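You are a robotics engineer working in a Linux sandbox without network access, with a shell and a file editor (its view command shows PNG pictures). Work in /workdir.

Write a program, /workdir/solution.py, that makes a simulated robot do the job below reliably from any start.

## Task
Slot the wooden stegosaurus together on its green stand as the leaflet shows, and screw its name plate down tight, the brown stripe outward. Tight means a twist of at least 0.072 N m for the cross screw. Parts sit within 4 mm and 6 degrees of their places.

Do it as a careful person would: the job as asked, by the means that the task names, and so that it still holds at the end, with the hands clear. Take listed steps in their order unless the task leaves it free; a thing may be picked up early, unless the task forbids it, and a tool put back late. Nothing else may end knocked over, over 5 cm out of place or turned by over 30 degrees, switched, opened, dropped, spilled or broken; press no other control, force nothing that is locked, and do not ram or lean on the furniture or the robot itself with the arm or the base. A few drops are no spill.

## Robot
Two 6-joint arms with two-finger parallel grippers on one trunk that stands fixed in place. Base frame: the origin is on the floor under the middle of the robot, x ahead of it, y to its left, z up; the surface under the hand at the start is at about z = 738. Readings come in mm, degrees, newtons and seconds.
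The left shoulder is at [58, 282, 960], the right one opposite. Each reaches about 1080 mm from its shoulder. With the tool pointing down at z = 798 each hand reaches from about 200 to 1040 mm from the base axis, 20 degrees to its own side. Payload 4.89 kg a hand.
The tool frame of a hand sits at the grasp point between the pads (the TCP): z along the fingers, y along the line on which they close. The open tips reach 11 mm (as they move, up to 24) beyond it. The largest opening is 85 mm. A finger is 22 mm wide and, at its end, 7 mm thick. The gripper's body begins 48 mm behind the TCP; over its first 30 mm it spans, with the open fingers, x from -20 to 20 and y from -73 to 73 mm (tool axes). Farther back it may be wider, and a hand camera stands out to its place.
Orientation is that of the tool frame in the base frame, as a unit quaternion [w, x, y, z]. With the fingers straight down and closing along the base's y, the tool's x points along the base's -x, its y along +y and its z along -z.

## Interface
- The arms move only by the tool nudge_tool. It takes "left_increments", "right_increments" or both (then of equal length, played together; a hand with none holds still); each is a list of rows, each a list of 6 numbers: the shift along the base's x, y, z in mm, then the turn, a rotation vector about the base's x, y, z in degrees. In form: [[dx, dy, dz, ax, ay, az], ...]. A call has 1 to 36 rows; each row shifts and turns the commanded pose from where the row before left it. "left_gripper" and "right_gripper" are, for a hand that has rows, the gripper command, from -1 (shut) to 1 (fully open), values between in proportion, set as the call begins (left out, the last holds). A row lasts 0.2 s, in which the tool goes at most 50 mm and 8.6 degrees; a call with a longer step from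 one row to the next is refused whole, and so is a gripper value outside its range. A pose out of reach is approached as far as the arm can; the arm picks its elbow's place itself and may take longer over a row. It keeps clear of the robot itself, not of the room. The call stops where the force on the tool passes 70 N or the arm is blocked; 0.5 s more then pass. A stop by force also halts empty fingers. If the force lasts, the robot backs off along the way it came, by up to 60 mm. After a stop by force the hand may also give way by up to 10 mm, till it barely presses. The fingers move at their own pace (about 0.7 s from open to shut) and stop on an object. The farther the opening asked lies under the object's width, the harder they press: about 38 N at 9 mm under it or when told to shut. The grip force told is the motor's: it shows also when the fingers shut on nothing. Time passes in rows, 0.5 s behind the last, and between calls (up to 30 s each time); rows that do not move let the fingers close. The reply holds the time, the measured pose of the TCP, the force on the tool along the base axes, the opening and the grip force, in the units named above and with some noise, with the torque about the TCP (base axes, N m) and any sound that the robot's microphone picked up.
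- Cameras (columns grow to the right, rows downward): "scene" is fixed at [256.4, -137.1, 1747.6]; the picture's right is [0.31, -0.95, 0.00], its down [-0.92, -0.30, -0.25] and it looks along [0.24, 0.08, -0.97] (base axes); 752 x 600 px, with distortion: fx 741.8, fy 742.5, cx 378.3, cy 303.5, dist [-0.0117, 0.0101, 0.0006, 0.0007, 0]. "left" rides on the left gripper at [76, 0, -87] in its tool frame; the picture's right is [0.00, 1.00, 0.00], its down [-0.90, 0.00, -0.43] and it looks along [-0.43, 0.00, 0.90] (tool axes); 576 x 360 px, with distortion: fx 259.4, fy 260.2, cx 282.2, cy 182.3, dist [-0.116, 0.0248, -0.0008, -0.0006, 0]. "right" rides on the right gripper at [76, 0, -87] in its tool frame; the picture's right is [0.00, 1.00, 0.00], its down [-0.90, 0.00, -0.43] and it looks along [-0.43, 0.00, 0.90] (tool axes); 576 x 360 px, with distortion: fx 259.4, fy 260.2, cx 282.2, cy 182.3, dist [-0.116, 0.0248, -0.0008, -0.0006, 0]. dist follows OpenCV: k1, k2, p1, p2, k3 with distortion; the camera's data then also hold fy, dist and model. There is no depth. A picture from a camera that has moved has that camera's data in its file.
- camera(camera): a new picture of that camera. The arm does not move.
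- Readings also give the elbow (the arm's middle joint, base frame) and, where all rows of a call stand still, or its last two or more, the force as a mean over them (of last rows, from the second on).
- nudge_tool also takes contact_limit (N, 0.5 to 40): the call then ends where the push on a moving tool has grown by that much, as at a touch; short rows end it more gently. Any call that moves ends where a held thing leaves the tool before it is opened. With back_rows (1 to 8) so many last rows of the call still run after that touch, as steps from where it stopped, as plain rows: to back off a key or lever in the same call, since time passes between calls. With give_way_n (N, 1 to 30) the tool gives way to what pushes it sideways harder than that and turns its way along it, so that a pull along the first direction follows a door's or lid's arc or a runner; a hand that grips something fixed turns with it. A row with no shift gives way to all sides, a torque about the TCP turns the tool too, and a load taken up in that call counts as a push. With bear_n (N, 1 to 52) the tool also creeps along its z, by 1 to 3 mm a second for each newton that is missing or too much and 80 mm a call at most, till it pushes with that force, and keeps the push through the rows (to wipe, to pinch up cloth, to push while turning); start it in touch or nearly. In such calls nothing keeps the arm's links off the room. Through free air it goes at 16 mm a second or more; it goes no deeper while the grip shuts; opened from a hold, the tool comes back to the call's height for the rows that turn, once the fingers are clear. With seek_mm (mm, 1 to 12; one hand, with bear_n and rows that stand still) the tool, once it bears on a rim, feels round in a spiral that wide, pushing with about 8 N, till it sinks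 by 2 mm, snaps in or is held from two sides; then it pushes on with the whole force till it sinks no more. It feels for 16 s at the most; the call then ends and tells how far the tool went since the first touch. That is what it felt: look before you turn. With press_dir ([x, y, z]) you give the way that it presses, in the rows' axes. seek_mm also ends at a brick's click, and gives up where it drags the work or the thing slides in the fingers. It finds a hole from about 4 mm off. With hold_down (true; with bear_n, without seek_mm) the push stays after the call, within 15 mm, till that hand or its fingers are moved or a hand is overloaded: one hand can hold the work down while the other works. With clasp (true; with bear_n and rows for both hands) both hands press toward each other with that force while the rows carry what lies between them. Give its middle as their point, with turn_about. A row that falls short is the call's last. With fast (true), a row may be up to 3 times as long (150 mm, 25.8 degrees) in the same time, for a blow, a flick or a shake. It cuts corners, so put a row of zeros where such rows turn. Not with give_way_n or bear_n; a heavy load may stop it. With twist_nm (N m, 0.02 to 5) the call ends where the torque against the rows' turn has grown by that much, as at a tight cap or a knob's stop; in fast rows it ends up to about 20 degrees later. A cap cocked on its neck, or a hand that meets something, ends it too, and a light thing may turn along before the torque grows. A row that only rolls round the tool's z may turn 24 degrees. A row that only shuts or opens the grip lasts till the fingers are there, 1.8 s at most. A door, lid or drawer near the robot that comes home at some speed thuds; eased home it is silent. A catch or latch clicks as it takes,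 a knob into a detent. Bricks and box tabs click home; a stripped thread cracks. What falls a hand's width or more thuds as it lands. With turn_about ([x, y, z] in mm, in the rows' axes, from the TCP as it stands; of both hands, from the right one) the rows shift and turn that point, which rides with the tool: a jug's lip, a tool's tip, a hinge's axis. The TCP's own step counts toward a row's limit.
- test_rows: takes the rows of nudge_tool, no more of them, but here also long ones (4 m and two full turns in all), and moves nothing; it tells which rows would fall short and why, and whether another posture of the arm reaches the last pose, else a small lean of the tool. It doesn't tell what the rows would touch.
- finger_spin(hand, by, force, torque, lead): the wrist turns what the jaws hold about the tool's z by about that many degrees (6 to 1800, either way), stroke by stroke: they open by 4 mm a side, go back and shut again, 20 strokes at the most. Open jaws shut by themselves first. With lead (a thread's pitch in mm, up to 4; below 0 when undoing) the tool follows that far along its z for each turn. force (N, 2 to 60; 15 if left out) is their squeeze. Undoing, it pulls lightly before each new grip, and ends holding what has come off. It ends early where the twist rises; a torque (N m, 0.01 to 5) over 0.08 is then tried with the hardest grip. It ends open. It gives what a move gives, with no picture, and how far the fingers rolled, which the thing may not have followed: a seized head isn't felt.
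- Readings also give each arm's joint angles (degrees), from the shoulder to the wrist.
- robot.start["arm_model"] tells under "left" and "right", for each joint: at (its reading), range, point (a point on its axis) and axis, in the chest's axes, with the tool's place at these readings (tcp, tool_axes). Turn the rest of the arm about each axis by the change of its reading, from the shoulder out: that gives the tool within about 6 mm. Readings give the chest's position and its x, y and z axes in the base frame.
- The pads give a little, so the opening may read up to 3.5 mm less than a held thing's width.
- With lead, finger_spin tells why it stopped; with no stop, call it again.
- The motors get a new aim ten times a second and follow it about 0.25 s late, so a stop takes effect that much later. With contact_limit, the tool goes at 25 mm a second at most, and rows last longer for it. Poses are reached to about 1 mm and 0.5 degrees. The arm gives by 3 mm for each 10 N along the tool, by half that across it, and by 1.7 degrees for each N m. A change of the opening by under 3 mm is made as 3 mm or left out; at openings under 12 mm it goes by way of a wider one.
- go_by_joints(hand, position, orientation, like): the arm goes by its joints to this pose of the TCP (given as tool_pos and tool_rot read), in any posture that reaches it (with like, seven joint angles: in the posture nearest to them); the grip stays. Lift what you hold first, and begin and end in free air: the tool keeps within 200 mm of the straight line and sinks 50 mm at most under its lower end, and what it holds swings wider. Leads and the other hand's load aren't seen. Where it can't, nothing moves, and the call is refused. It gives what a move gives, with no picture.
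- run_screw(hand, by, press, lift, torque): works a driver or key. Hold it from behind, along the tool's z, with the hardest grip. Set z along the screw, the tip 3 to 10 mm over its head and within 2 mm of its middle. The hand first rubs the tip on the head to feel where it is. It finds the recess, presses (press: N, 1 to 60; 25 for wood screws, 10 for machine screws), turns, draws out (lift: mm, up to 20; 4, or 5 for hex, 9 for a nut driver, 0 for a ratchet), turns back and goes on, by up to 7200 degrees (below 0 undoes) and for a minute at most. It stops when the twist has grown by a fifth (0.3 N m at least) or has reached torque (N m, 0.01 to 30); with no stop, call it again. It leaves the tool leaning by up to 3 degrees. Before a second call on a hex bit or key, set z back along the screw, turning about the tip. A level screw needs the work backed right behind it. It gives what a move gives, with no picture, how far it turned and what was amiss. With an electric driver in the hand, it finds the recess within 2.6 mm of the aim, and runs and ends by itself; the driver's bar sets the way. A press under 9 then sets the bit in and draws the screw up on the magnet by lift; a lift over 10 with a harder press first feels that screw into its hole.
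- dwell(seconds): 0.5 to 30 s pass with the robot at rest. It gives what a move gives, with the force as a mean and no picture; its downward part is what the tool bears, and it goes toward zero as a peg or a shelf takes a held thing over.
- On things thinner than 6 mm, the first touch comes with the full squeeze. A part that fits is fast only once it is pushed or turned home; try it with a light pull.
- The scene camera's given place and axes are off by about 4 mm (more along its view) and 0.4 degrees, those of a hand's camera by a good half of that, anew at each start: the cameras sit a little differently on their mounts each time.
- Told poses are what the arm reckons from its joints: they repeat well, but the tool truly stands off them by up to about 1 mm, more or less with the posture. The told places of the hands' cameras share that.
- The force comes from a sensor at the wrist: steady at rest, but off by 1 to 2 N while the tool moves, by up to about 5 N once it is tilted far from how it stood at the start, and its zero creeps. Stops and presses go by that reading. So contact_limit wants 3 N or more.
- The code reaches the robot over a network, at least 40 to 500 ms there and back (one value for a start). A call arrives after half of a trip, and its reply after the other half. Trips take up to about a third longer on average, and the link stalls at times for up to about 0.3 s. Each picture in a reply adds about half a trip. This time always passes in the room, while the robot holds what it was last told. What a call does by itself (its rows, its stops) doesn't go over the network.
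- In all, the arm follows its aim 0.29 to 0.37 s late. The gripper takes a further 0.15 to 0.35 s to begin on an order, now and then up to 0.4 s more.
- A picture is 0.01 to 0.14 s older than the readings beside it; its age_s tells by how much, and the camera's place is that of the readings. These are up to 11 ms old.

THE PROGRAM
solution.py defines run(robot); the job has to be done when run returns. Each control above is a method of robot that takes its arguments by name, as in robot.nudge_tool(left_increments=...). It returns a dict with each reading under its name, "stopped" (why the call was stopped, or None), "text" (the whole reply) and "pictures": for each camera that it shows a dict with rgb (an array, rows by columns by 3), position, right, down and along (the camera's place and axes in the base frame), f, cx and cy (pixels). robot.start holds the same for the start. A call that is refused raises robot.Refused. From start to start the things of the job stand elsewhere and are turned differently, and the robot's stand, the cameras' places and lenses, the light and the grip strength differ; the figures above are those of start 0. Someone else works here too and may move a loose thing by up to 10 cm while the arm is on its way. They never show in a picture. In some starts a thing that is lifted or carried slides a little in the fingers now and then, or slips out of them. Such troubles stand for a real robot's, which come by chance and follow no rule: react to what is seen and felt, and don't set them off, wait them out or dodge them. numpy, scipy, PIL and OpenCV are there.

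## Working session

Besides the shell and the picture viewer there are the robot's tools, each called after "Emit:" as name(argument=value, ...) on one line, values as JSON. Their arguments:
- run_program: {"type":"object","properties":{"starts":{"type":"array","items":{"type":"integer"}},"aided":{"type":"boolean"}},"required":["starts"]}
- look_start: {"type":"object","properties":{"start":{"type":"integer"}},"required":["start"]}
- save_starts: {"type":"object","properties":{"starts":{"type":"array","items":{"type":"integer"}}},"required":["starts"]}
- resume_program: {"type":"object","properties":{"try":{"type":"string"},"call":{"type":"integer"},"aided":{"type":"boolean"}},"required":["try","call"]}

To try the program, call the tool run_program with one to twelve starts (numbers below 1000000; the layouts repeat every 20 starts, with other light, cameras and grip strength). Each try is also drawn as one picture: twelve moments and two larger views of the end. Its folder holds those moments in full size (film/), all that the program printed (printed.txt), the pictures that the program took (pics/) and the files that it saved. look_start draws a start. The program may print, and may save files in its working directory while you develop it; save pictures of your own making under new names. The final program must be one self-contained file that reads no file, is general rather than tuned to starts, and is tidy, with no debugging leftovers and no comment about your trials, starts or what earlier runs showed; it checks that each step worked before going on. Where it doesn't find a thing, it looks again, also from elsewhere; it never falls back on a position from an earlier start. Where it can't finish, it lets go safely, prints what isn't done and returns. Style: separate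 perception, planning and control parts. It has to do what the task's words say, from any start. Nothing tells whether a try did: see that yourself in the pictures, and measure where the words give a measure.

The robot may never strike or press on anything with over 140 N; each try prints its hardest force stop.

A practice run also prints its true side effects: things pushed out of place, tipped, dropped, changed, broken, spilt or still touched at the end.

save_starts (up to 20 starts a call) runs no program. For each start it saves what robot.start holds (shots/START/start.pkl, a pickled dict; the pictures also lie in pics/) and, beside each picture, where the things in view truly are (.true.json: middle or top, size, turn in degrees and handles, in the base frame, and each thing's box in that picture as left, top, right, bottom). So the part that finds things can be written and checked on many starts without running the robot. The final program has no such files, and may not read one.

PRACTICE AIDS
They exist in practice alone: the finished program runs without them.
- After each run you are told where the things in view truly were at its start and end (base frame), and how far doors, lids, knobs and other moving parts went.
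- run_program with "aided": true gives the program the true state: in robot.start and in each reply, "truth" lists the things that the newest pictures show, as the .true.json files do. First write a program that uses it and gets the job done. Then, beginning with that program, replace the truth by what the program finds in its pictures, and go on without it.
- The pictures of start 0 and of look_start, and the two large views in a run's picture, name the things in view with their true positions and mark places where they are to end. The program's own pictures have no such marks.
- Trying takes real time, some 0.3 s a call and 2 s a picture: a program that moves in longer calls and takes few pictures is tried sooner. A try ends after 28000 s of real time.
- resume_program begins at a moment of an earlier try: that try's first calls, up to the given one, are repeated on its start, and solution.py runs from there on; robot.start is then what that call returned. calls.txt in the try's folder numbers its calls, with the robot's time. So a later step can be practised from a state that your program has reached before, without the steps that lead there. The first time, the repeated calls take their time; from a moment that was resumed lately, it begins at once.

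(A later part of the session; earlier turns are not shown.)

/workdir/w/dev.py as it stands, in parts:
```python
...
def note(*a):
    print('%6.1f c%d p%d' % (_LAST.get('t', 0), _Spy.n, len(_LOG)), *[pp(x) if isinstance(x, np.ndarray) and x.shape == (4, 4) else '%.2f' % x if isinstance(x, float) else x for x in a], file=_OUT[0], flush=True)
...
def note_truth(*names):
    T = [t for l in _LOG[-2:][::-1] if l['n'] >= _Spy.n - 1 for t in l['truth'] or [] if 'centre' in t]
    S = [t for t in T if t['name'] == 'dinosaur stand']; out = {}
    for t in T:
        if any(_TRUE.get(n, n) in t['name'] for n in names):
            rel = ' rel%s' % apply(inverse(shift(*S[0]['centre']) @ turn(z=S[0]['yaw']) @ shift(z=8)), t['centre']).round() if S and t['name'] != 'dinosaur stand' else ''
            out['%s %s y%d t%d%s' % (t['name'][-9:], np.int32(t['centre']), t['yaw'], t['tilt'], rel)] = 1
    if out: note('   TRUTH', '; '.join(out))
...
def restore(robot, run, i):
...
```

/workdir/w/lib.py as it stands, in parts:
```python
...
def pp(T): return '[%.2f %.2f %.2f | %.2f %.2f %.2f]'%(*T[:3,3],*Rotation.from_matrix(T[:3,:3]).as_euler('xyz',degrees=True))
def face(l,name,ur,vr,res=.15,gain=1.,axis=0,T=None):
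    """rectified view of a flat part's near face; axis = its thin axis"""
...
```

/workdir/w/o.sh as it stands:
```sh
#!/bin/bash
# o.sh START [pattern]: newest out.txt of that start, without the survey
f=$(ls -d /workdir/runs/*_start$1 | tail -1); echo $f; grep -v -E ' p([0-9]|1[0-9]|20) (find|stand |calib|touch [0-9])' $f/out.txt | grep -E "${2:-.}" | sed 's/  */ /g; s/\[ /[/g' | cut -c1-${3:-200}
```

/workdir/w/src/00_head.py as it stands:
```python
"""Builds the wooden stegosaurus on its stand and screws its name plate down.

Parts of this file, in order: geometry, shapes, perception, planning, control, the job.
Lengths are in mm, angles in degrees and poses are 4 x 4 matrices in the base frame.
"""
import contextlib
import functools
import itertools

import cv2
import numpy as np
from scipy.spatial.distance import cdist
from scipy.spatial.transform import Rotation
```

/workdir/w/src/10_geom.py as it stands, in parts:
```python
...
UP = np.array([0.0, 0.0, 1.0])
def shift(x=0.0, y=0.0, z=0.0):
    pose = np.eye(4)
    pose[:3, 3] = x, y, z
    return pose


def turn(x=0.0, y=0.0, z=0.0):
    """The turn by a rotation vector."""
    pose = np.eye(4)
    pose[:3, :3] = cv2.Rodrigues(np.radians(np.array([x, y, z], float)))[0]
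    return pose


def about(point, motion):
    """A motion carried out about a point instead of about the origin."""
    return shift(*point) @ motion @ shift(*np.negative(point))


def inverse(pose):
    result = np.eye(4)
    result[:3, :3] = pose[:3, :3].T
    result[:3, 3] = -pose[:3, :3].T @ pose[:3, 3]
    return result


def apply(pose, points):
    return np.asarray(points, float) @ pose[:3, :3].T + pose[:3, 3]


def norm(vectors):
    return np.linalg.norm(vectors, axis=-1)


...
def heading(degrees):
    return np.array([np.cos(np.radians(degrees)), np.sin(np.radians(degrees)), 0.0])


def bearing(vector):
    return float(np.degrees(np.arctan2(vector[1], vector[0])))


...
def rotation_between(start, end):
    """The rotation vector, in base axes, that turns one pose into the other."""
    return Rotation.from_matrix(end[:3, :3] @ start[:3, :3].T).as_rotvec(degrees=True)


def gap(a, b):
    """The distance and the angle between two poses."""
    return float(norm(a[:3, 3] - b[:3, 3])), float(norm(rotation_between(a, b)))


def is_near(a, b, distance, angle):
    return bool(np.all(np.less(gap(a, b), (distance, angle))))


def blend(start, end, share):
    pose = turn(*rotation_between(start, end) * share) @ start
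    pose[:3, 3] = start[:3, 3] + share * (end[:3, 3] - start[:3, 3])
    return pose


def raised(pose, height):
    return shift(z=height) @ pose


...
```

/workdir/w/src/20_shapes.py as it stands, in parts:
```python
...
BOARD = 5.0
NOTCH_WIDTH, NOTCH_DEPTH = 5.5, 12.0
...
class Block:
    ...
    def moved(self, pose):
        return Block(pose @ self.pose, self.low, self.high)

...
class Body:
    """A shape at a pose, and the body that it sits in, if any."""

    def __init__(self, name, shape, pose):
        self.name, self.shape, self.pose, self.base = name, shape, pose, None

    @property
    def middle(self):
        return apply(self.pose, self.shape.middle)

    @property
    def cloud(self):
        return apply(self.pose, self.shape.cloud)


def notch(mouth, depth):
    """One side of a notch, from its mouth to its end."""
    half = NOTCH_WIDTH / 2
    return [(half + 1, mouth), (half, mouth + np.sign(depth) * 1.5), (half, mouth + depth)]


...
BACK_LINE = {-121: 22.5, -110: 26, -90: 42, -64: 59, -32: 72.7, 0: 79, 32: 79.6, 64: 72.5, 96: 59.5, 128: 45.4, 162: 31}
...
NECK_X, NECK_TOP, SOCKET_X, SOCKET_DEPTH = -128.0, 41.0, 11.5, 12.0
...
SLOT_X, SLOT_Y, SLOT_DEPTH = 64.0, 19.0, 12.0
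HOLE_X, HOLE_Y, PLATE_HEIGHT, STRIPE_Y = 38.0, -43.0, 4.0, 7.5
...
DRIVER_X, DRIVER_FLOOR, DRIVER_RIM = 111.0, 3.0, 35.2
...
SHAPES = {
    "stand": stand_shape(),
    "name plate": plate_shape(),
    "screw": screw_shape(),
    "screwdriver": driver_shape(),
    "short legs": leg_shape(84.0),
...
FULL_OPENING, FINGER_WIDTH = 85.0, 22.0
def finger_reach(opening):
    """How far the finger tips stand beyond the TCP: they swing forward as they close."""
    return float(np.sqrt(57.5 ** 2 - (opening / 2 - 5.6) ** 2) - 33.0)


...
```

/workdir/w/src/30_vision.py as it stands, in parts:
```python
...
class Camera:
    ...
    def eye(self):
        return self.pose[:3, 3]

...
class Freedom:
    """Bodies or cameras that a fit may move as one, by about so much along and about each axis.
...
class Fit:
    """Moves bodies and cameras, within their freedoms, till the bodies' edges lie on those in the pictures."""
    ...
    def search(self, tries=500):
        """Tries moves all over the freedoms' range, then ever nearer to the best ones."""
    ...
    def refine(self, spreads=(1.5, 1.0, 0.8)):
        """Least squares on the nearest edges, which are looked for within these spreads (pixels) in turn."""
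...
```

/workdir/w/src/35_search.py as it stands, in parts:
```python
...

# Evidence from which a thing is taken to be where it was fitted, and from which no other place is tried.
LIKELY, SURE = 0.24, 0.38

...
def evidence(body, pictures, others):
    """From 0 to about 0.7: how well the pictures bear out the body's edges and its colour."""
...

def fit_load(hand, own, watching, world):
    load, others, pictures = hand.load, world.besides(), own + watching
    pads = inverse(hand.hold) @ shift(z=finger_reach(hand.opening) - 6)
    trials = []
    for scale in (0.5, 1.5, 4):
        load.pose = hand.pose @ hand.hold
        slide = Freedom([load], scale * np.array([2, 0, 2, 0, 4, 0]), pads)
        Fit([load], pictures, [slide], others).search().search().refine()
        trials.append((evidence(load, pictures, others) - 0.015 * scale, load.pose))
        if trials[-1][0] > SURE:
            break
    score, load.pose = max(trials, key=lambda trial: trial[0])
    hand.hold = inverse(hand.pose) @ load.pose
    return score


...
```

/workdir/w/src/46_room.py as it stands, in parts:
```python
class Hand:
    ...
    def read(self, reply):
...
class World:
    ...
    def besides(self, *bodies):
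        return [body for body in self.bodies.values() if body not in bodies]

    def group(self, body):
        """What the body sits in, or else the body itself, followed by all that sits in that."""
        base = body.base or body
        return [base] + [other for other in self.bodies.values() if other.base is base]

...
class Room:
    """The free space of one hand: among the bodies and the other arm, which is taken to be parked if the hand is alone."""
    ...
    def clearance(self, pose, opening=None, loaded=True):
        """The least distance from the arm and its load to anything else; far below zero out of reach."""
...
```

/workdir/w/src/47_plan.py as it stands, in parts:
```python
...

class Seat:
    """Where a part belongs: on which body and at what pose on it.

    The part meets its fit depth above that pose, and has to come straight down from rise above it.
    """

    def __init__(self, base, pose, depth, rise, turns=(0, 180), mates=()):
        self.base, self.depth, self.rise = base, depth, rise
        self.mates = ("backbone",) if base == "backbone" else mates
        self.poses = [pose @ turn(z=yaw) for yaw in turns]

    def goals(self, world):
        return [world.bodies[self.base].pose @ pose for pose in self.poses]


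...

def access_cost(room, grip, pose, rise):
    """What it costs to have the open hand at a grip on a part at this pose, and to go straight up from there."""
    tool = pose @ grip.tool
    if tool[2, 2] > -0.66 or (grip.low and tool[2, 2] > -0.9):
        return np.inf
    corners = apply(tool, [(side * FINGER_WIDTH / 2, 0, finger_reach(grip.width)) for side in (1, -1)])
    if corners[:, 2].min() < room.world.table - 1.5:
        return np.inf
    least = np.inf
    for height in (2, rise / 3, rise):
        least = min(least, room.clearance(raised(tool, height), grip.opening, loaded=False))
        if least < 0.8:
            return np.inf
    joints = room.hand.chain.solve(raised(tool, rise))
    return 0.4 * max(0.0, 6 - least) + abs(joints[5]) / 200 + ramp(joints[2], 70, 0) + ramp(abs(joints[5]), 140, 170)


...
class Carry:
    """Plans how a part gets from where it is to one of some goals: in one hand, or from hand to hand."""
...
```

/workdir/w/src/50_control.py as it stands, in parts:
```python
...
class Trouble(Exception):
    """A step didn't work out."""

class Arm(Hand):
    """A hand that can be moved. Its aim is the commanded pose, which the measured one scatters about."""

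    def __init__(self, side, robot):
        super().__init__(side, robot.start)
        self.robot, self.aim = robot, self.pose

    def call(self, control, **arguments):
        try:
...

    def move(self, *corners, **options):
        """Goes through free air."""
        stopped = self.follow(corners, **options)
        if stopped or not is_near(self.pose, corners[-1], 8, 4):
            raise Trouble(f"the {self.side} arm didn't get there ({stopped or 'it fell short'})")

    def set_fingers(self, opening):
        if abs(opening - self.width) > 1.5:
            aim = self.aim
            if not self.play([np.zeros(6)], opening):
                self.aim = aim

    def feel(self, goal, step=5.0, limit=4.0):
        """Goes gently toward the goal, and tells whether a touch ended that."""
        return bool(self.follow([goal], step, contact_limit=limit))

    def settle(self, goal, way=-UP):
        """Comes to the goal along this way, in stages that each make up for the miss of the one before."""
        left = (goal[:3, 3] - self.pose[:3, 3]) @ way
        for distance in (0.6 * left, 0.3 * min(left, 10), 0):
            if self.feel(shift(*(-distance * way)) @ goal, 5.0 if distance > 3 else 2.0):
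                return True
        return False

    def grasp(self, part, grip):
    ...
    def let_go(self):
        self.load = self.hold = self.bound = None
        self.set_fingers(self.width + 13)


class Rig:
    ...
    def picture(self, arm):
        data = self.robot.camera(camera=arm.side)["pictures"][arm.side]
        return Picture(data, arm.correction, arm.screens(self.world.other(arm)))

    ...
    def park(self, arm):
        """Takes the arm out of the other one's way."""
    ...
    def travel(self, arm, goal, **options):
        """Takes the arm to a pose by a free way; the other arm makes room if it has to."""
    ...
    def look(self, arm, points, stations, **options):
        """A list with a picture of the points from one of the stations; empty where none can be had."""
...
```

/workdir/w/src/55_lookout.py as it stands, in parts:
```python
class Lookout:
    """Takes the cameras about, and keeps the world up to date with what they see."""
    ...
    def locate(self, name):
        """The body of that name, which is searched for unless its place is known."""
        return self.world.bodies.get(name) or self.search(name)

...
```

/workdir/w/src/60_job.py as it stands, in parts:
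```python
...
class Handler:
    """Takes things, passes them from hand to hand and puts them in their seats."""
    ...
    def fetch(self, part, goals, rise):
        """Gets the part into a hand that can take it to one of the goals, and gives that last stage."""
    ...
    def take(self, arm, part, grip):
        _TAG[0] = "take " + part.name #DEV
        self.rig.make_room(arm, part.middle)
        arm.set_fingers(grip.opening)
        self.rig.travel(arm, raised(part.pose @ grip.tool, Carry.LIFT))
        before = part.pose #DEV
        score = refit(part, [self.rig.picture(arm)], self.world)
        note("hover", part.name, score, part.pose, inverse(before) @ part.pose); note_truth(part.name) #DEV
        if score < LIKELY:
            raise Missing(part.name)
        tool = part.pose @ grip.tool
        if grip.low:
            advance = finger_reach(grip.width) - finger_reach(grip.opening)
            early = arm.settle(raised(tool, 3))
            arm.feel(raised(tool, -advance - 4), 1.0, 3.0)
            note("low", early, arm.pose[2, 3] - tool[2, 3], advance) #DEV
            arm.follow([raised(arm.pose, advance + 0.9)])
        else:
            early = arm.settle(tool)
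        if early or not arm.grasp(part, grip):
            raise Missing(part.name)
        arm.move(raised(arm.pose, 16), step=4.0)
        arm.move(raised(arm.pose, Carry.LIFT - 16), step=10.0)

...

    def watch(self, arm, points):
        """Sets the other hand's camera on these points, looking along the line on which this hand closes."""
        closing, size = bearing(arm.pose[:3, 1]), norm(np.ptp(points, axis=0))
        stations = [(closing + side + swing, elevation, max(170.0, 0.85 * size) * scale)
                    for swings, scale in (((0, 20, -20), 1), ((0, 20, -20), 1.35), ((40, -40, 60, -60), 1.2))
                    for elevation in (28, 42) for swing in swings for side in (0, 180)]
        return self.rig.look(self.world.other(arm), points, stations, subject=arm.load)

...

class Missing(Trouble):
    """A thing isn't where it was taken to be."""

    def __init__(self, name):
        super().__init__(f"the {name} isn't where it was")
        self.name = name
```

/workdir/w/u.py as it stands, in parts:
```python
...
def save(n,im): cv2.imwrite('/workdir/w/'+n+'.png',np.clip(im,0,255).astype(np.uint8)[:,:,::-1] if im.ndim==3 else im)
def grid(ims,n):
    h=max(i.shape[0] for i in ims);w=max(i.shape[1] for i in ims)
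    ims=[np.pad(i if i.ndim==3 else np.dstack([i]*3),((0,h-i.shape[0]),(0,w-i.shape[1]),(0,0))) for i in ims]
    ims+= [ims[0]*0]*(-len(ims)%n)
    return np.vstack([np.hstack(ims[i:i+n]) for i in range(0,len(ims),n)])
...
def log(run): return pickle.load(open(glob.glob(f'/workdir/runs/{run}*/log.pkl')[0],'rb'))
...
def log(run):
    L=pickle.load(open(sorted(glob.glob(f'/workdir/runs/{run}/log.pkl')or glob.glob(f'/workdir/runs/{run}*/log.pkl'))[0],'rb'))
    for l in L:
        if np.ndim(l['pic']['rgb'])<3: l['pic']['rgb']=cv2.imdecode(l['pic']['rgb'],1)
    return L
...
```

```bash
cd /workdir/w && ./o.sh 6 | cut -d' ' -f3- | head -40
```

```text
/workdir/runs/027_start6
c2 p0 7 [0.21 -0.32 12.00 | -0.13 -0.14 0.02] [-0.1 0.1 0.5] [0.01 -0.03 0.03]
c4 p2 sighted backbone [-0.02 0.02 -0.46 | -0.13 -0.02 0.13] [0.52] [0.2 0.53 0.73 0.73]
c4 p2 TRUTH backbone [460 -89 841] y-86 t0 rel[13. 19. 84.]
c5 p2 10 [0.44 0.15 11.83 | -0.04 -0.45 -0.13] [0.1 -1.3 0. ] [-0.17 -0.01 0.01]
c7 p4 sighted backbone [-0.46 0.04 0.14 | -0.07 -0.03 0.06] [0.54] [0.19 0.53 0.73 0.74]
c7 p4 TRUTH backbone [460 -90 840] y-86 t0 rel[14. 19. 83.]
c8 p4 14 [1.51 0.10 9.18 | -0.01 -0.60 -0.18] [0.2 0.5 0.6] [-0.25 0. -0.02]
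c10 p6 sighted backbone [0.49 -0.01 -0.39 | -0.03 -2.47 -0.04] [0.55] [0.23 0.53 0.74 0.73]
c10 p6 TRUTH backbone [460 -91 838] y-86 t3 rel[15. 19. 81.]
c11 p6 18 [3.46 0.14 9.27 | 0.04 -2.85 -0.15] [0.2 0.8 1.3] [-0.22 -0.01 -0.01]
c13 p8 sighted backbone [-0.05 0.03 0.10 | -0.01 -0.30 -0.01] [0.55] [0.32 0.53 0.73 0.73]
c13 p8 TRUTH backbone [461 -91 838] y-86 t3 rel[15. 20. 81.]
c13 p8 cpu 1.19
```

```bash
cd /workdir/w && cat > t22.py <<'E'
from lib import *
L=log('027_start6')
a=[face(L[i],'backbone',(40,90),(10,60),.1,axis=1) for i in (1,5,7)]+[face(L[i],'backbone',(-90,-40),(0,50),.1,axis=1) for i in (1,5,7)]
save('a',grid(a,3))
E
python t22.py
```

```text
(no output)
```

View /workdir/w/a.png

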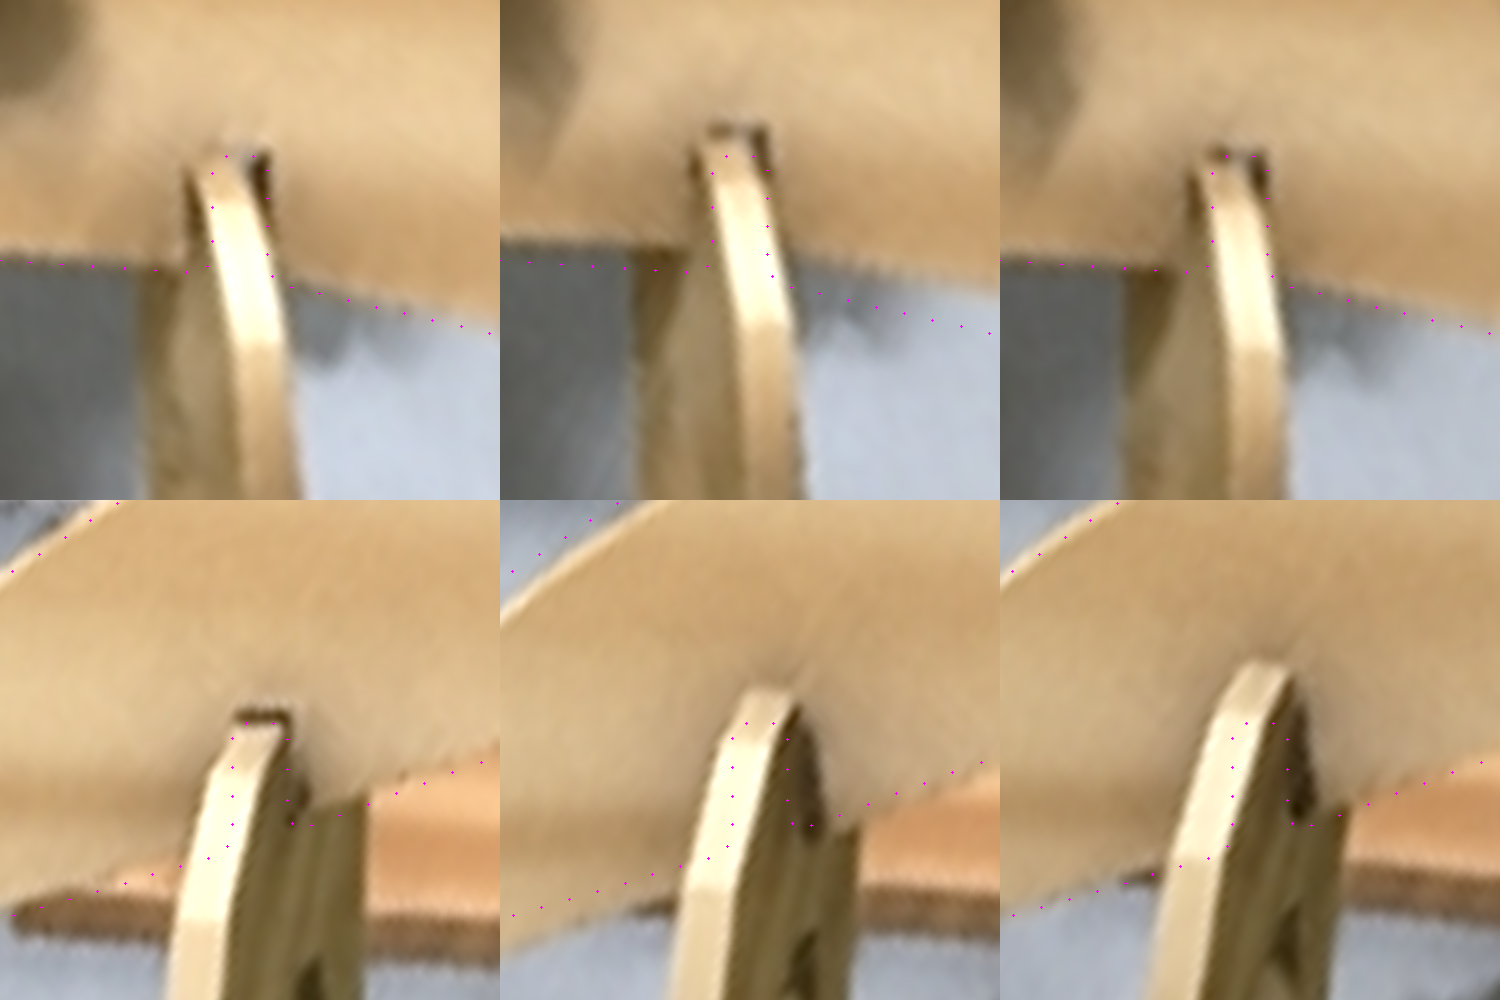

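```bash
cd /workdir/w && cat > t22.py <<'E'
from lib import *
for r,I in(('024_start6',(26,28,30,33,34)),('025_start6',(0,1,3,4)),('027_start6',(1,3,5,7))):
  L=log(r)
  for i in I:
    l=L[i];S=l['bodies']['stand']
    print(r,i,[pp(inverse(S)@l['bodies'][n]) for n in('short legs','tall legs')],[(t['centre'],t['tilt'],t['size'][0]) for t in l['truth'] if 'leg' in t['name']])
E
python t22.py
```

```text
024_start6 26 ['[-61.99 19.26 -12.34 | -0.17 0.24 179.82]', '[-295.39 133.95 -12.66 | 0.19 -0.07 -81.81]'] [([453.0, -10.0, 787.0], 0, 5.0), ([550.0, 232.0, 795.0], 0, 5.0)]
024_start6 28 ['[-61.67 19.07 -12.38 | -0.02 0.49 179.86]', '[64.43 19.15 16.03 | 0.18 0.29 -179.84]'] [([453.0, -10.0, 787.0], 0, 5.0), ([463.0, -136.0, 822.0], 0, 5.0)]
024_start6 30 ['[-61.67 19.07 -12.38 | -0.02 0.49 179.86]', '[64.09 19.86 7.00 | -0.29 0.21 -179.98]'] [([453.0, -10.0, 787.0], 0, 5.0), ([464.0, -137.0, 814.0], 0, 5.0)]
024_start6 33 ['[-61.67 19.07 -12.38 | -0.02 0.49 179.86]', '[66.05 20.21 -11.35 | -0.16 0.25 -179.88]'] [([454.0, -12.0, 787.0], 0, 5.0), ([465.0, -139.0, 796.0], 0, 5.0)]
024_start6 34 ['[-61.67 19.07 -12.38 | -0.02 0.49 179.86]', '[66.03 19.94 -11.22 | -0.15 0.25 -179.87]'] [([454.0, -12.0, 787.0], 0, 5.0), ([465.0, -139.0, 796.0], 0, 5.0)]
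025_start6 0 ['[-61.67 19.07 -12.38 | -0.02 0.49 179.86]', '[66.03 19.94 -11.22 | -0.15 0.25 -179.87]'] [([454.0, -12.0, 787.0], 0, 5.0), ([465.0, -139.0, 796.0], 0, 5.0)]
025_start6 1 ['[-61.67 19.07 -12.38 | -0.02 0.49 179.86]', '[66.03 19.94 -11.22 | -0.15 0.25 -179.87]'] [([454.0, -12.0, 787.0], 0, 5.0), ([465.0, -139.0, 796.0], 0, 5.0)]
025_start6 3 ['[-61.63 19.07 -12.39 | -0.04 0.37 179.87]', '[65.72 19.92 -11.29 | -0.14 1.16 -179.92]'] [([454.0, -12.0, 787.0], 0, 5.0), ([464.0, -139.0, 795.0], 2, 5.0)]
025_start6 4 ['[-61.63 19.07 -12.39 | -0.04 0.37 179.87]', '[65.72 19.92 -11.29 | -0.14 1.16 -179.92]'] [([454.0, -12.0, 787.0], 0, 5.0), ([464.0, -139.0, 795.0], 2, 5.0)]
027_start6 1 ['[-61.63 19.07 -12.39 | -0.04 0.37 179.87]', '[65.72 19.92 -11.29 | -0.14 1.16 -179.92]'] [([454.0, -12.0, 787.0], 0, 5.0), ([464.0, -138.0, 795.0], 2, 5.0)]
027_start6 3 ['[-61.63 19.07 -12.39 | -0.04 0.37 179.87]', '[65.72 19.92 -11.29 | -0.14 1.16 -179.92]'] [([454.0, -12.0, 787.0], 0, 5.0), ([464.0, -139.0, 795.0], 2, 5.0)]
027_start6 5 ['[-61.63 19.07 -12.39 | -0.04 0.37 179.87]', '[65.72 19.92 -11.29 | -0.14 1.16 -179.92]'] [([454.0, -14.0, 787.0], 2, 5.0), ([464.0, -139.0, 795.0], 1, 5.0)]
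027_start6 7 ['[-61.63 19.07 -12.39 | -0.04 0.37 179.87]', '[65.72 19.92 -11.29 | -0.14 1.16 -179.92]'] [([454.0, -14.0, 787.0], 2, 5.0), ([464.0, -139.0, 795.0], 1, 5.0)]
```

```bash
cd /workdir/w
python - <<'E'
p='/workdir/w/src/20_shapes.py';s=open(p).read()
s=s.replace("[(half + 1, mouth), (half, mouth + np.sign(depth) * 1.5)","[(half + 1.2, mouth), (half, mouth + np.sign(depth) * 2.5)")
open(p,'w').write(s)

p='/workdir/w/src/35_search.py';s=open(p).read()
s=s[:s.index("def fit_load")]+'''def fit_hold(hand, pictures, others):
    """Finds how far the load has slid and turned between the pads, and gives the freedom that it has left there."""
    load = hand.load
    pads = inverse(hand.hold) @ shift(z=finger_reach(hand.opening) - 6)
    trials = []
    for scale in (0.5, 1.5, 4):
        load.pose = hand.pose @ hand.hold
        slide = Freedom([load], scale * np.array([2, 0, 2, 0, 4, 0]), pads)
        Fit([load], pictures, [slide], others).search().search().refine()
        trials.append((evidence(load, pictures, others) - 0.015 * scale, load.pose))
        if trials[-1][0] > CLEAR:
            break
    load.pose = max(trials, key=lambda trial: trial[0])[1]
    return Freedom([load], (1, 0.3, 1, 0.5, 2, 0.5), pads)


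def fit_group(group, own, watching, others):
    """Fits bodies that sit in the first of them, as a hand's own pictures have them; gives the freedoms left."""
    pictures = own + watching
    for scale in (1, 2.5):
        Fit(group[:1], pictures, [Freedom(group, scale * np.array([2, 2, 0.3, 0, 0, 1]))], others).search().refine((1.5,))
        if evidence(group[0], pictures, others) > SURE:
            break
    freedoms = [Freedom(group, (1.5, 1.5, 1, 0.2, 0.2, 0.7))] + [Freedom([p], (1, 1, 1, 0.3, 0.3, 0.3)) for p in watching]
    Fit(group[:1], pictures, freedoms, others).refine((2, 1.2))
    return freedoms


def fit_play(part, pictures, others):
    """Fits a part within the play that it has in its seat, and gives that freedom."""
    play = Freedom([part], SEATS[part.name].play, shift(z=SEATS[part.name].joint))
    Fit([part], pictures, [play], others).search().refine((1.2,))
    return play


def sight_in(hand, own, watching, group, loose, others):
    """Fits what the hand holds, the group that it is bound for and the loose parts of that, all in one."""
    freedoms = fit_group(group, own, watching, others)
    freedoms.append(fit_hold(hand, own + watching, others))
    freedoms += [fit_play(part, own + watching, others) for part in loose]
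    Fit([hand.load, group[0], *loose], own + watching, freedoms, others).refine((1.2, 0.8, 0.7))
    note("  sighted", hand.load.name, inverse(hand.pose @ hand.hold) @ hand.load.pose, np.array([evidence(b, [p], others) for b in (hand.load, group[0], *loose) for p in own + watching]), *[inverse(group[0].pose) @ b.pose for b in loose]) #DEV
    hand.hold = inverse(hand.pose) @ hand.load.pose
'''
s=s.replace('''# Evidence from which a thing is taken to be where it was fitted, and from which no other place is tried.
LIKELY, SURE = 0.24, 0.38''','''# Evidence from which a thing is taken to be where it was fitted, no other place is tried, and no wider fit.
LIKELY, SURE, CLEAR = 0.24, 0.38, 0.6''')
open(p,'w').write(s)

p='/workdir/w/src/47_plan.py';s=open(p).read()
a=s.index("class Seat:");b=s.index("def access_cost")
s=s[:a]+'''@dataclasses.dataclass
class Seat:
    """Where a part belongs: on which body, and at what pose on it, which it may take with any of the turns.

    The part meets its fit depth above that pose, and has to come straight down from rise above it, past its mates.
    Once there it has some play along and about its axes, at the height of its joint.
    """

    base: str
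    pose: np.ndarray
    depth: float
    rise: float
    play: tuple
    joint: float = 0.0
    turns: tuple = (0, 180)
    mates: tuple = ()

    def goals(self, world):
        return [world.bodies[self.base].pose @ self.pose @ turn(z=yaw) for yaw in self.turns]


def screw_seat(along):
    return Seat("stand", shift(along, HOLE_Y, -3), 7, 24, (0.3, 0.3, 2, 2, 2, 0), 3, ANY_WAY, ("name plate",))


def leg_seat(along):
    return Seat("stand", shift(along, SLOT_Y, -SLOT_DEPTH), SLOT_DEPTH, SLOT_DEPTH + 16, (0.3, 0.4, 0.6, 0.3, 1.5, 0.3), 6)


def rib_seat(name, along):
    points = SHAPES[name].points
    joint = points[np.abs(points[:, 1]) < 2, 2].min()
    pose = shift(along, 0, BACK_LINE[along] - NOTCH_DEPTH - joint)
    return Seat("backbone", pose, NOTCH_DEPTH, joint + 26, (1, 1, 1, 2, 2, 2.5), joint, mates=("backbone",))


ANY_WAY = tuple(range(0, 360, 45))
SEATS = {
    "name plate": Seat("stand", shift(0, HOLE_Y), 0, 18, (1, 1, 0.2, 0, 0, 1), turns=(0,)),
    "screw 1": screw_seat(-HOLE_X),
    "screw 2": screw_seat(HOLE_X),
    "screwdriver": Seat("fittings stand", shift(DRIVER_X, 0, DRIVER_FLOOR), 32, 48, (1, 1, 1, 2, 2, 10), 15, ANY_WAY),
    "short legs": leg_seat(-SLOT_X),
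    "tall legs": leg_seat(SLOT_X),
    "backbone": Seat("stand", shift(0, SLOT_Y, 32.4), NOTCH_DEPTH, 40, (1.6, 0.4, 0.7, 1.5, 0.4, 0.3), 36, (0,),
                     ("short legs", "tall legs")),
    "red rib": rib_seat("red rib", -32),
    "orange rib": rib_seat("orange rib", 0),
    "yellow rib": rib_seat("yellow rib", 32),
    "blue rib": rib_seat("blue rib", 96),
    "tail spikes": rib_seat("tail spikes", 128),
    "head": Seat("backbone", shift(NECK_X - SOCKET_X, 0, NECK_TOP - SOCKET_DEPTH), SOCKET_DEPTH, SOCKET_DEPTH + 16,
                 (1, 1, 1, 2, 2, 2), 6, (0,), ("backbone",)),
}


'''+s[b:]
open(p,'w').write(s)
p='/workdir/w/src/00_head.py';s=open(p).read()
s=s.replace("import functools","import dataclasses\nimport functools");open(p,'w').write(s)

p='/workdir/w/src/50_control.py';s=open(p).read()
a=s.index("class Arm(");b=s.index("    def move(self")
s=s[:a]+'''class Missing(Trouble):
    """A thing isn't where it was taken to be."""

    def __init__(self, body):
        super().__init__(f"the {body.name} isn't where it was")
        body.lost = True


class Arm(Hand):
    """A hand that can be moved. Its aim is the commanded pose, which the measured one scatters about."""

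    def __init__(self, side, robot):
        super().__init__(side, robot.start)
        self.robot, self.aim = robot, self.pose

    def call(self, control, **arguments):
        try:
            reply = getattr(self.robot, control)(**arguments)
        except self.robot.Refused as refusal:
            raise Trouble(f"{control} was refused: {refusal}") from refusal
        self.read(reply)
        self.aim, load = self.pose, self.load
        if load and (self.width < 1.5 or "left the tool" in (reply["stopped"] or "")):
            self.load = self.hold = self.bound = None
            raise Missing(load)
        return reply

    def play(self, rows, opening=None, **options):
        """Plays rows of increments, and tells why they were stopped, or None."""
        if opening is not None:
            options[f"{self.side}_gripper"] = float(np.clip(2 * opening / FULL_OPENING - 1, -1, 1))
        rows = np.array(rows, float).tolist()
        for first in range(0, len(rows), 36):
            stopped = self.call("nudge_tool", **{f"{self.side}_increments": rows[first:first + 36]}, **options)["stopped"]
            if stopped:
                return stopped
        return None

    def follow(self, corners, step=42.0, **options):
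        """Goes through these poses on straight lines, and tells why it was stopped, or None."""
        poses = [self.aim]
        for corner in corners:
            if len(poses) == 1 or max(gap(poses[-1], corner)) > 0.01:
                poses += self.chain.way(poses[-1], corner, step, 8.0)
        rows = [np.r_[b[:3, 3] - a[:3, 3], rotation_between(a, b)] for a, b in zip(poses, poses[1:])]
        stopped = self.play(rows + [np.zeros(6)] * (len(rows) > 1), **options)
        reached = min(poses, key=lambda pose: sum(gap(pose, self.pose))) if stopped else poses[-1]
        if is_near(reached, self.pose, 1.5, 0.8):
            self.aim = blend(reached, self.pose, 0.25)
        elif not stopped and norm(self.force) > 4:
            self.aim = reached
        return stopped

'''+s[b:]
s=s.replace('''        """Comes to the goal along this way, in stages that each make up for the miss of the one before."""
        left = (goal[:3, 3] - self.pose[:3, 3]) @ way
        for distance in (0.6 * left, 0.3 * min(left, 10), 0):
            if self.feel(shift(*(-distance * way)) @ goal, 5.0 if distance > 3 else 2.0):
                return True
        return False
''','''        """Gets in line with the goal and comes to it along this way; tells whether a touch ended that."""
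        left = (goal[:3, 3] - self.pose[:3, 3]) @ way
        return self.feel(shift(*(-0.7 * left * way)) @ goal) or self.feel(goal, 3.0)
''')
open(p,'w').write(s)
p='/workdir/w/src/20_shapes.py';s=open(p).read()
s=s.replace('''    """A shape at a pose, and the body that it sits in, if any."""''','''    """A shape at a pose, and the body that it sits in, if any. Of a lost one, that is where it was last."""''')
s=s.replace("self.name, self.shape, self.pose, self.base = name, shape, pose, None","self.name, self.shape, self.pose, self.base, self.lost = name, shape, pose, None, False")
open(p,'w').write(s)

p='/workdir/w/src/60_job.py';s=open(p).read()
s=s[:s.index("    def watch(self")].rstrip()+"\n"
s=s.replace("Missing(part.name)","Missing(part)")
open(p,'w').write(s)
E
cat > src/65_fitting.py <<'E'


class Fitting:
    """Brings what an arm holds to one of its seat's goals, while the other hand's camera looks on from the side."""

    def __init__(self, rig, arm, seat, goal):
        self.rig, self.world, self.arm, self.seat, self.part = rig, rig.world, arm, seat, arm.load
        self.base = self.world.bodies[seat.base]
        self.place = inverse(self.base.pose) @ goal
        self.group = self.world.group(self.base)
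        self.mates = [self.world.bodies[name] for name in seat.mates]
        self.watcher = None

    def goal(self, height=0.0):
        return self.base.pose @ self.place @ shift(z=height)

    def tool(self, height, offset=np.eye(4)):
        return self.goal(height) @ offset @ inverse(self.arm.hold)

    def miss(self, point=(0, 0, 0)):
        """How far a point of the part is from where it belongs, in the part's axes."""
        return apply(inverse(self.goal()) @ self.part.pose, point) - point

    def state(self, what): note("  ", what, inverse(self.goal()) @ self.part.pose, self.arm.force) #DEV
    def do(self):
        self.approach()
        for attempt in range(6):
            self.arm.feel(self.tool(self.seat.depth + 6), 2.0)
            self.state("hover") #DEV
            self.sight()
            if self.enter(attempt) and self.press():
                self.release()
                return
            self.arm.move(raised(self.arm.pose, max(0.0, self.seat.depth + 4 - self.miss()[2])), step=2.0)
        raise Trouble(f"the {self.part.name} didn't go in")

    def approach(self):
        arm, other = self.arm, self.world.other(self.arm)
        _TAG[0] = "put " + self.part.name #DEV
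        self.rig.travel(arm, self.tool(self.seat.rise))
        arm.bound = self.tool(0)
        cloud = self.part.shape.cloud
        points = apply(self.goal(self.seat.depth + 6), cloud[::max(1, len(cloud) // 40)])
        closing, distance = bearing(arm.pose[:3, 1]), max(170.0, 0.85 * norm(np.ptp(points, axis=0)))
        stations = [(closing + side + swing, elevation, distance * scale)
                    for swings, scale in (((0, 20, -20), 1), ((0, 20, -20), 1.35), ((40, -40, 60, -60), 1.2))
                    for elevation in (28, 42) for swing in swings for side in (0, 180)]
        other.set_fingers(FULL_OPENING)
        watching = self.rig.look(other, points, stations, subject=self.part)
        self.watcher = other if watching else None
        self.sight(watching)

    def pictures(self, watching=None):
        return [self.rig.picture(self.arm)], watching or [self.rig.picture(arm) for arm in [self.watcher] if arm]

    def sight(self, watching=None):
        own, watching = self.pictures(watching)
        others = self.world.besides()
        sight_in(self.arm, own, watching, self.group, self.mates, others)
        note_truth(self.part.name) #DEV
        if evidence(self.group[0], own + watching, others) < LIKELY:
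            raise Missing(self.group[0])

    def enter(self, attempt):
        """Taps on the seat, at the aim and then ever wider round it, and tells whether the part has sunk in."""
        height, enough = self.seat.depth, max(self.seat.depth - 5.5, 0.0)
        for tap in (0, *range(5 * attempt + 1, 5 * attempt + 6)):
            aside = shift(*0.42 * np.sqrt(tap) * heading(137.5 * tap))
            self.arm.feel(self.tool(height + 2.0, aside), 2.0)
            self.arm.feel(self.tool(enough - 3, aside), 0.6, 4.5)
            self.state("tap") #DEV
            height = self.miss()[2]
            if height < enough:
                return True
        return False

    def press(self):
        """Pushes the part home, rocking it if it binds, and tells whether the cameras show it there."""
        for rock in (0, 1.2, -1.2):
            pose = self.part.pose @ about((0, 0, self.seat.joint), turn(rock, rock))
            self.arm.feel(raised(pose, -self.miss()[2] - 7) @ inverse(self.arm.hold), 1.0, 11.0)
            self.state("pressed") #DEV
            if self.miss()[2] < 1.5:
                break
        self.sight()
        self.state("home") #DEV
        return abs(self.miss()[2]) < 2.5 and gap(self.goal(), self.part.pose)[1] < 5

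    def release(self):
        self.arm.let_go()
        self.part.base = self.group[0]
        self.arm.move(raised(self.arm.pose, Carry.LIFT), step=10.0)
        own, watching = self.pictures()
        others = self.world.besides()
        fit_group(self.group + [self.part], own, watching, others)
        for part in self.mates + [self.part]:
            fit_play(part, own + watching, others)
        note("seated", self.part.name, evidence(self.part, own + watching, others), inverse(self.goal()) @ self.part.pose); note_truth(self.part.name) #DEV
        if evidence(self.part, own + watching, others) < LIKELY:
            raise Missing(self.part)


class LegFitting(Fitting):
    """The feet have no lead-in: leaning, they find the slot with one edge, which is then pushed to its wall and righted."""

    def leaning(self, side, angle, across=0.0, along=0.0, height=0.0):
        lean = about((side * BOARD / 2, 0, 0), turn(y=side * angle))
        return self.tool(self.seat.depth + height, shift(side * across, along) @ lean)

    def choose_lean(self):
        for angle, alone in itertools.product((25, 18, 12), (False, True)):
            room = Room(self.world, self.arm, alone=alone)
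            for side in (1, -1):
                if all(room.clearance(self.leaning(side, angle, height=z), loaded=False) > Room.MARGIN for z in (-3, 8)):
                    if alone:
                        self.rig.park(self.world.other(self.arm))
                        self.watcher = None
                    return side, angle
        return None

    def enter(self, attempt):
        choice = self.choose_lean()
        if not choice:
            return super().enter(attempt)
        side, angle = choice
        self.arm.move(self.leaning(side, angle, -1.7, 0, 7))
        for along in (0, 0.7, -0.7, 0, 1.4, -1.4):
            self.arm.feel(self.leaning(side, angle, -1.7, along, 2), 2.0)
            self.arm.feel(self.leaning(side, angle, -1.7, along, -4), 0.6, 3.0)
            _, along, height = self.miss((side * BOARD / 2, 0, 0)) - self.seat.depth * UP
            note("   tap", angle, along, height) #DEV
            if height < -0.036 * angle:
                break
        way = [(1, -0.7), (1, 0.3)] + [(1 - share, 1.3 + 1.2 * share) for share in np.linspace(0, 1, 11)]
        self.arm.follow([self.leaning(side, share * angle, across, along, height - 0.3) for share, across in way])
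        self.arm.feel(raised(self.arm.aim, -5), 0.8, 6.0)
        self.state("rolled") #DEV
        return self.miss()[2] < self.seat.depth - 3


class BackboneFitting(Fitting):
    """The legs rock in their slots: the first notch takes its legs along till the second one is over the others."""

    def enter(self, attempt):
        notches = [inverse(self.goal()) @ legs.pose @ shift(z=legs.shape.box.high[2] - 8) for legs in self.mates]
        (front_x, front_y), (rear_x, rear_y) = (pose[:2, 3] for pose in notches)
        in_line = shift(y=(front_y + rear_y) / 2) @ turn(z=np.degrees((rear_y - front_y) / (2 * SLOT_X)))

        def tool(height, along, drop):
            pitch = about((0, 0, self.seat.joint), turn(y=-np.degrees(drop / SLOT_X)))
            return self.tool(self.seat.depth + height, in_line @ shift(along) @ pitch)

        self.arm.feel(tool(5, front_x + SLOT_X, 2.2), 2.0)
        way = [tool(-1, front_x + SLOT_X, 2.2), tool(-1, rear_x - SLOT_X, 2.2), tool(-4, rear_x - SLOT_X, 0), tool(-7, 0, 0)]
        self.arm.follow(way, 0.7, contact_limit=6.0)
        self.state("bridge") #DEV
        return self.miss((SLOT_X, 0, self.seat.joint))[2] < self.seat.depth - 3
E
cat > x_build.py <<'E'


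def run(robot):
    rig = restore(robot, '024_start6', 34); w = rig.world; look = Lookout(rig); H = Handler(rig, look)
    w.bodies['stand'].pose = w.bodies['stand'].pose @ shift(2.2)
    for n in ('short legs', 'tall legs'): w.bodies[n].pose = SEATS[n].goals(w)[0]
    for name in list(SEATS)[6:]:
        part = look.locate(name); seat = SEATS[name]
        stage = H.fetch(part, seat.goals(w), seat.rise)
        (BackboneFitting if name == 'backbone' else Fitting)(rig, stage.hand, seat, stage.pose).do()
    for a in rig.arms: rig.park(a)
E
./build.sh dev x_build.py
```

```text
2164 ../solution.py
```

Emit:
resume_program(try="024_start6", call=114, aided=true)

```text
start 6: the program ran to its end; ended at 867 s after 304 calls; force stops 0; side effects: dino head is still touched; picture: runs/028_start6/film.png
truly, at the start (base frame, mm): dinosaur stand middle [439.0, -73.0, 749.0], turned -86.0 degrees; short leg frame middle [509.0, -323.0, 787.0], turned 6.0 degrees; tall leg frame middle [550.0, 232.0, 795.0], turned 12.0 degrees; red rib middle [460.0, 212.0, 784.0], turned 12.0 degrees; orange rib middle [463.0, -327.0, 794.0], turned 6.0 degrees; yellow rib middle [505.0, 222.0, 789.0], turned 12.0 degrees; blue rib middle [416.0, 202.0, 777.0], turned 12.0 degrees; tail spike piece middle [418.0, -332.0, 769.0], turned 6.0 degrees; dinosaur backbone middle [560.0, -40.0, 793.0], turned -90.0 degrees; dinosaur head middle [408.0, 76.0, 752.0], turned -47.0 degrees; name plate middle [308.0, -10.0, 763.0], turned -92.0 degrees; cross screw middle [467.0, -234.0, 744.0], turned 23.0 degrees; cross screw middle [537.0, -257.0, 744.0], turned 137.0 degrees; backbone rest middle [560.0, -26.0, 771.0], turned -90.0 degrees; slotted stand middle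 [483.0, 217.0, 748.0], turned -78.0 degrees; stegosaurus leaflet middle [737.0, -47.0, 873.0], turned -90.0 degrees
truly, at the end (base frame, mm): dinosaur stand middle [444.0, -70.0, 749.0], turned -83.0 degrees; short leg frame middle [454.0, -3.0, 787.0], turned 96.0 degrees; tall leg frame middle [469.0, -130.0, 795.0], turned -83.0 degrees; red rib middle [458.0, -34.0, 848.0], turned -83.0 degrees; orange rib middle [462.0, -66.0, 855.0], turned 98.0 degrees; yellow rib middle [466.0, -98.0, 856.0], turned -84.0 degrees; blue rib middle [473.0, -161.0, 841.0], turned -83.0 degrees; tail spike piece middle [477.0, -194.0, 849.0], turned 99.0 degrees; dinosaur backbone middle [463.0, -79.0, 830.0], turned -83.0 degrees; dinosaur head middle [444.0, 71.0, 854.0], turned -83.0 degrees; name plate middle [308.0, -10.0, 763.0], turned -92.0 degrees; cross screw middle [467.0, -234.0, 744.0], turned 23.0 degrees; cross screw middle [537.0, -257.0, 744.0], turned 137.0 degrees; backbone rest middle [560.0, -26.0, 771.0], turned -90.0 degrees; slotted stand middle [482.0, 217.0, 748.0], turned -78.0 degrees; fittings stand middle [304.0, -106.0, 759.0], turned -92.0 degrees
o
    raise Trouble(f"the {self.part.name} didn't go in")
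<run_path>.Trouble: the head didn't go in
```

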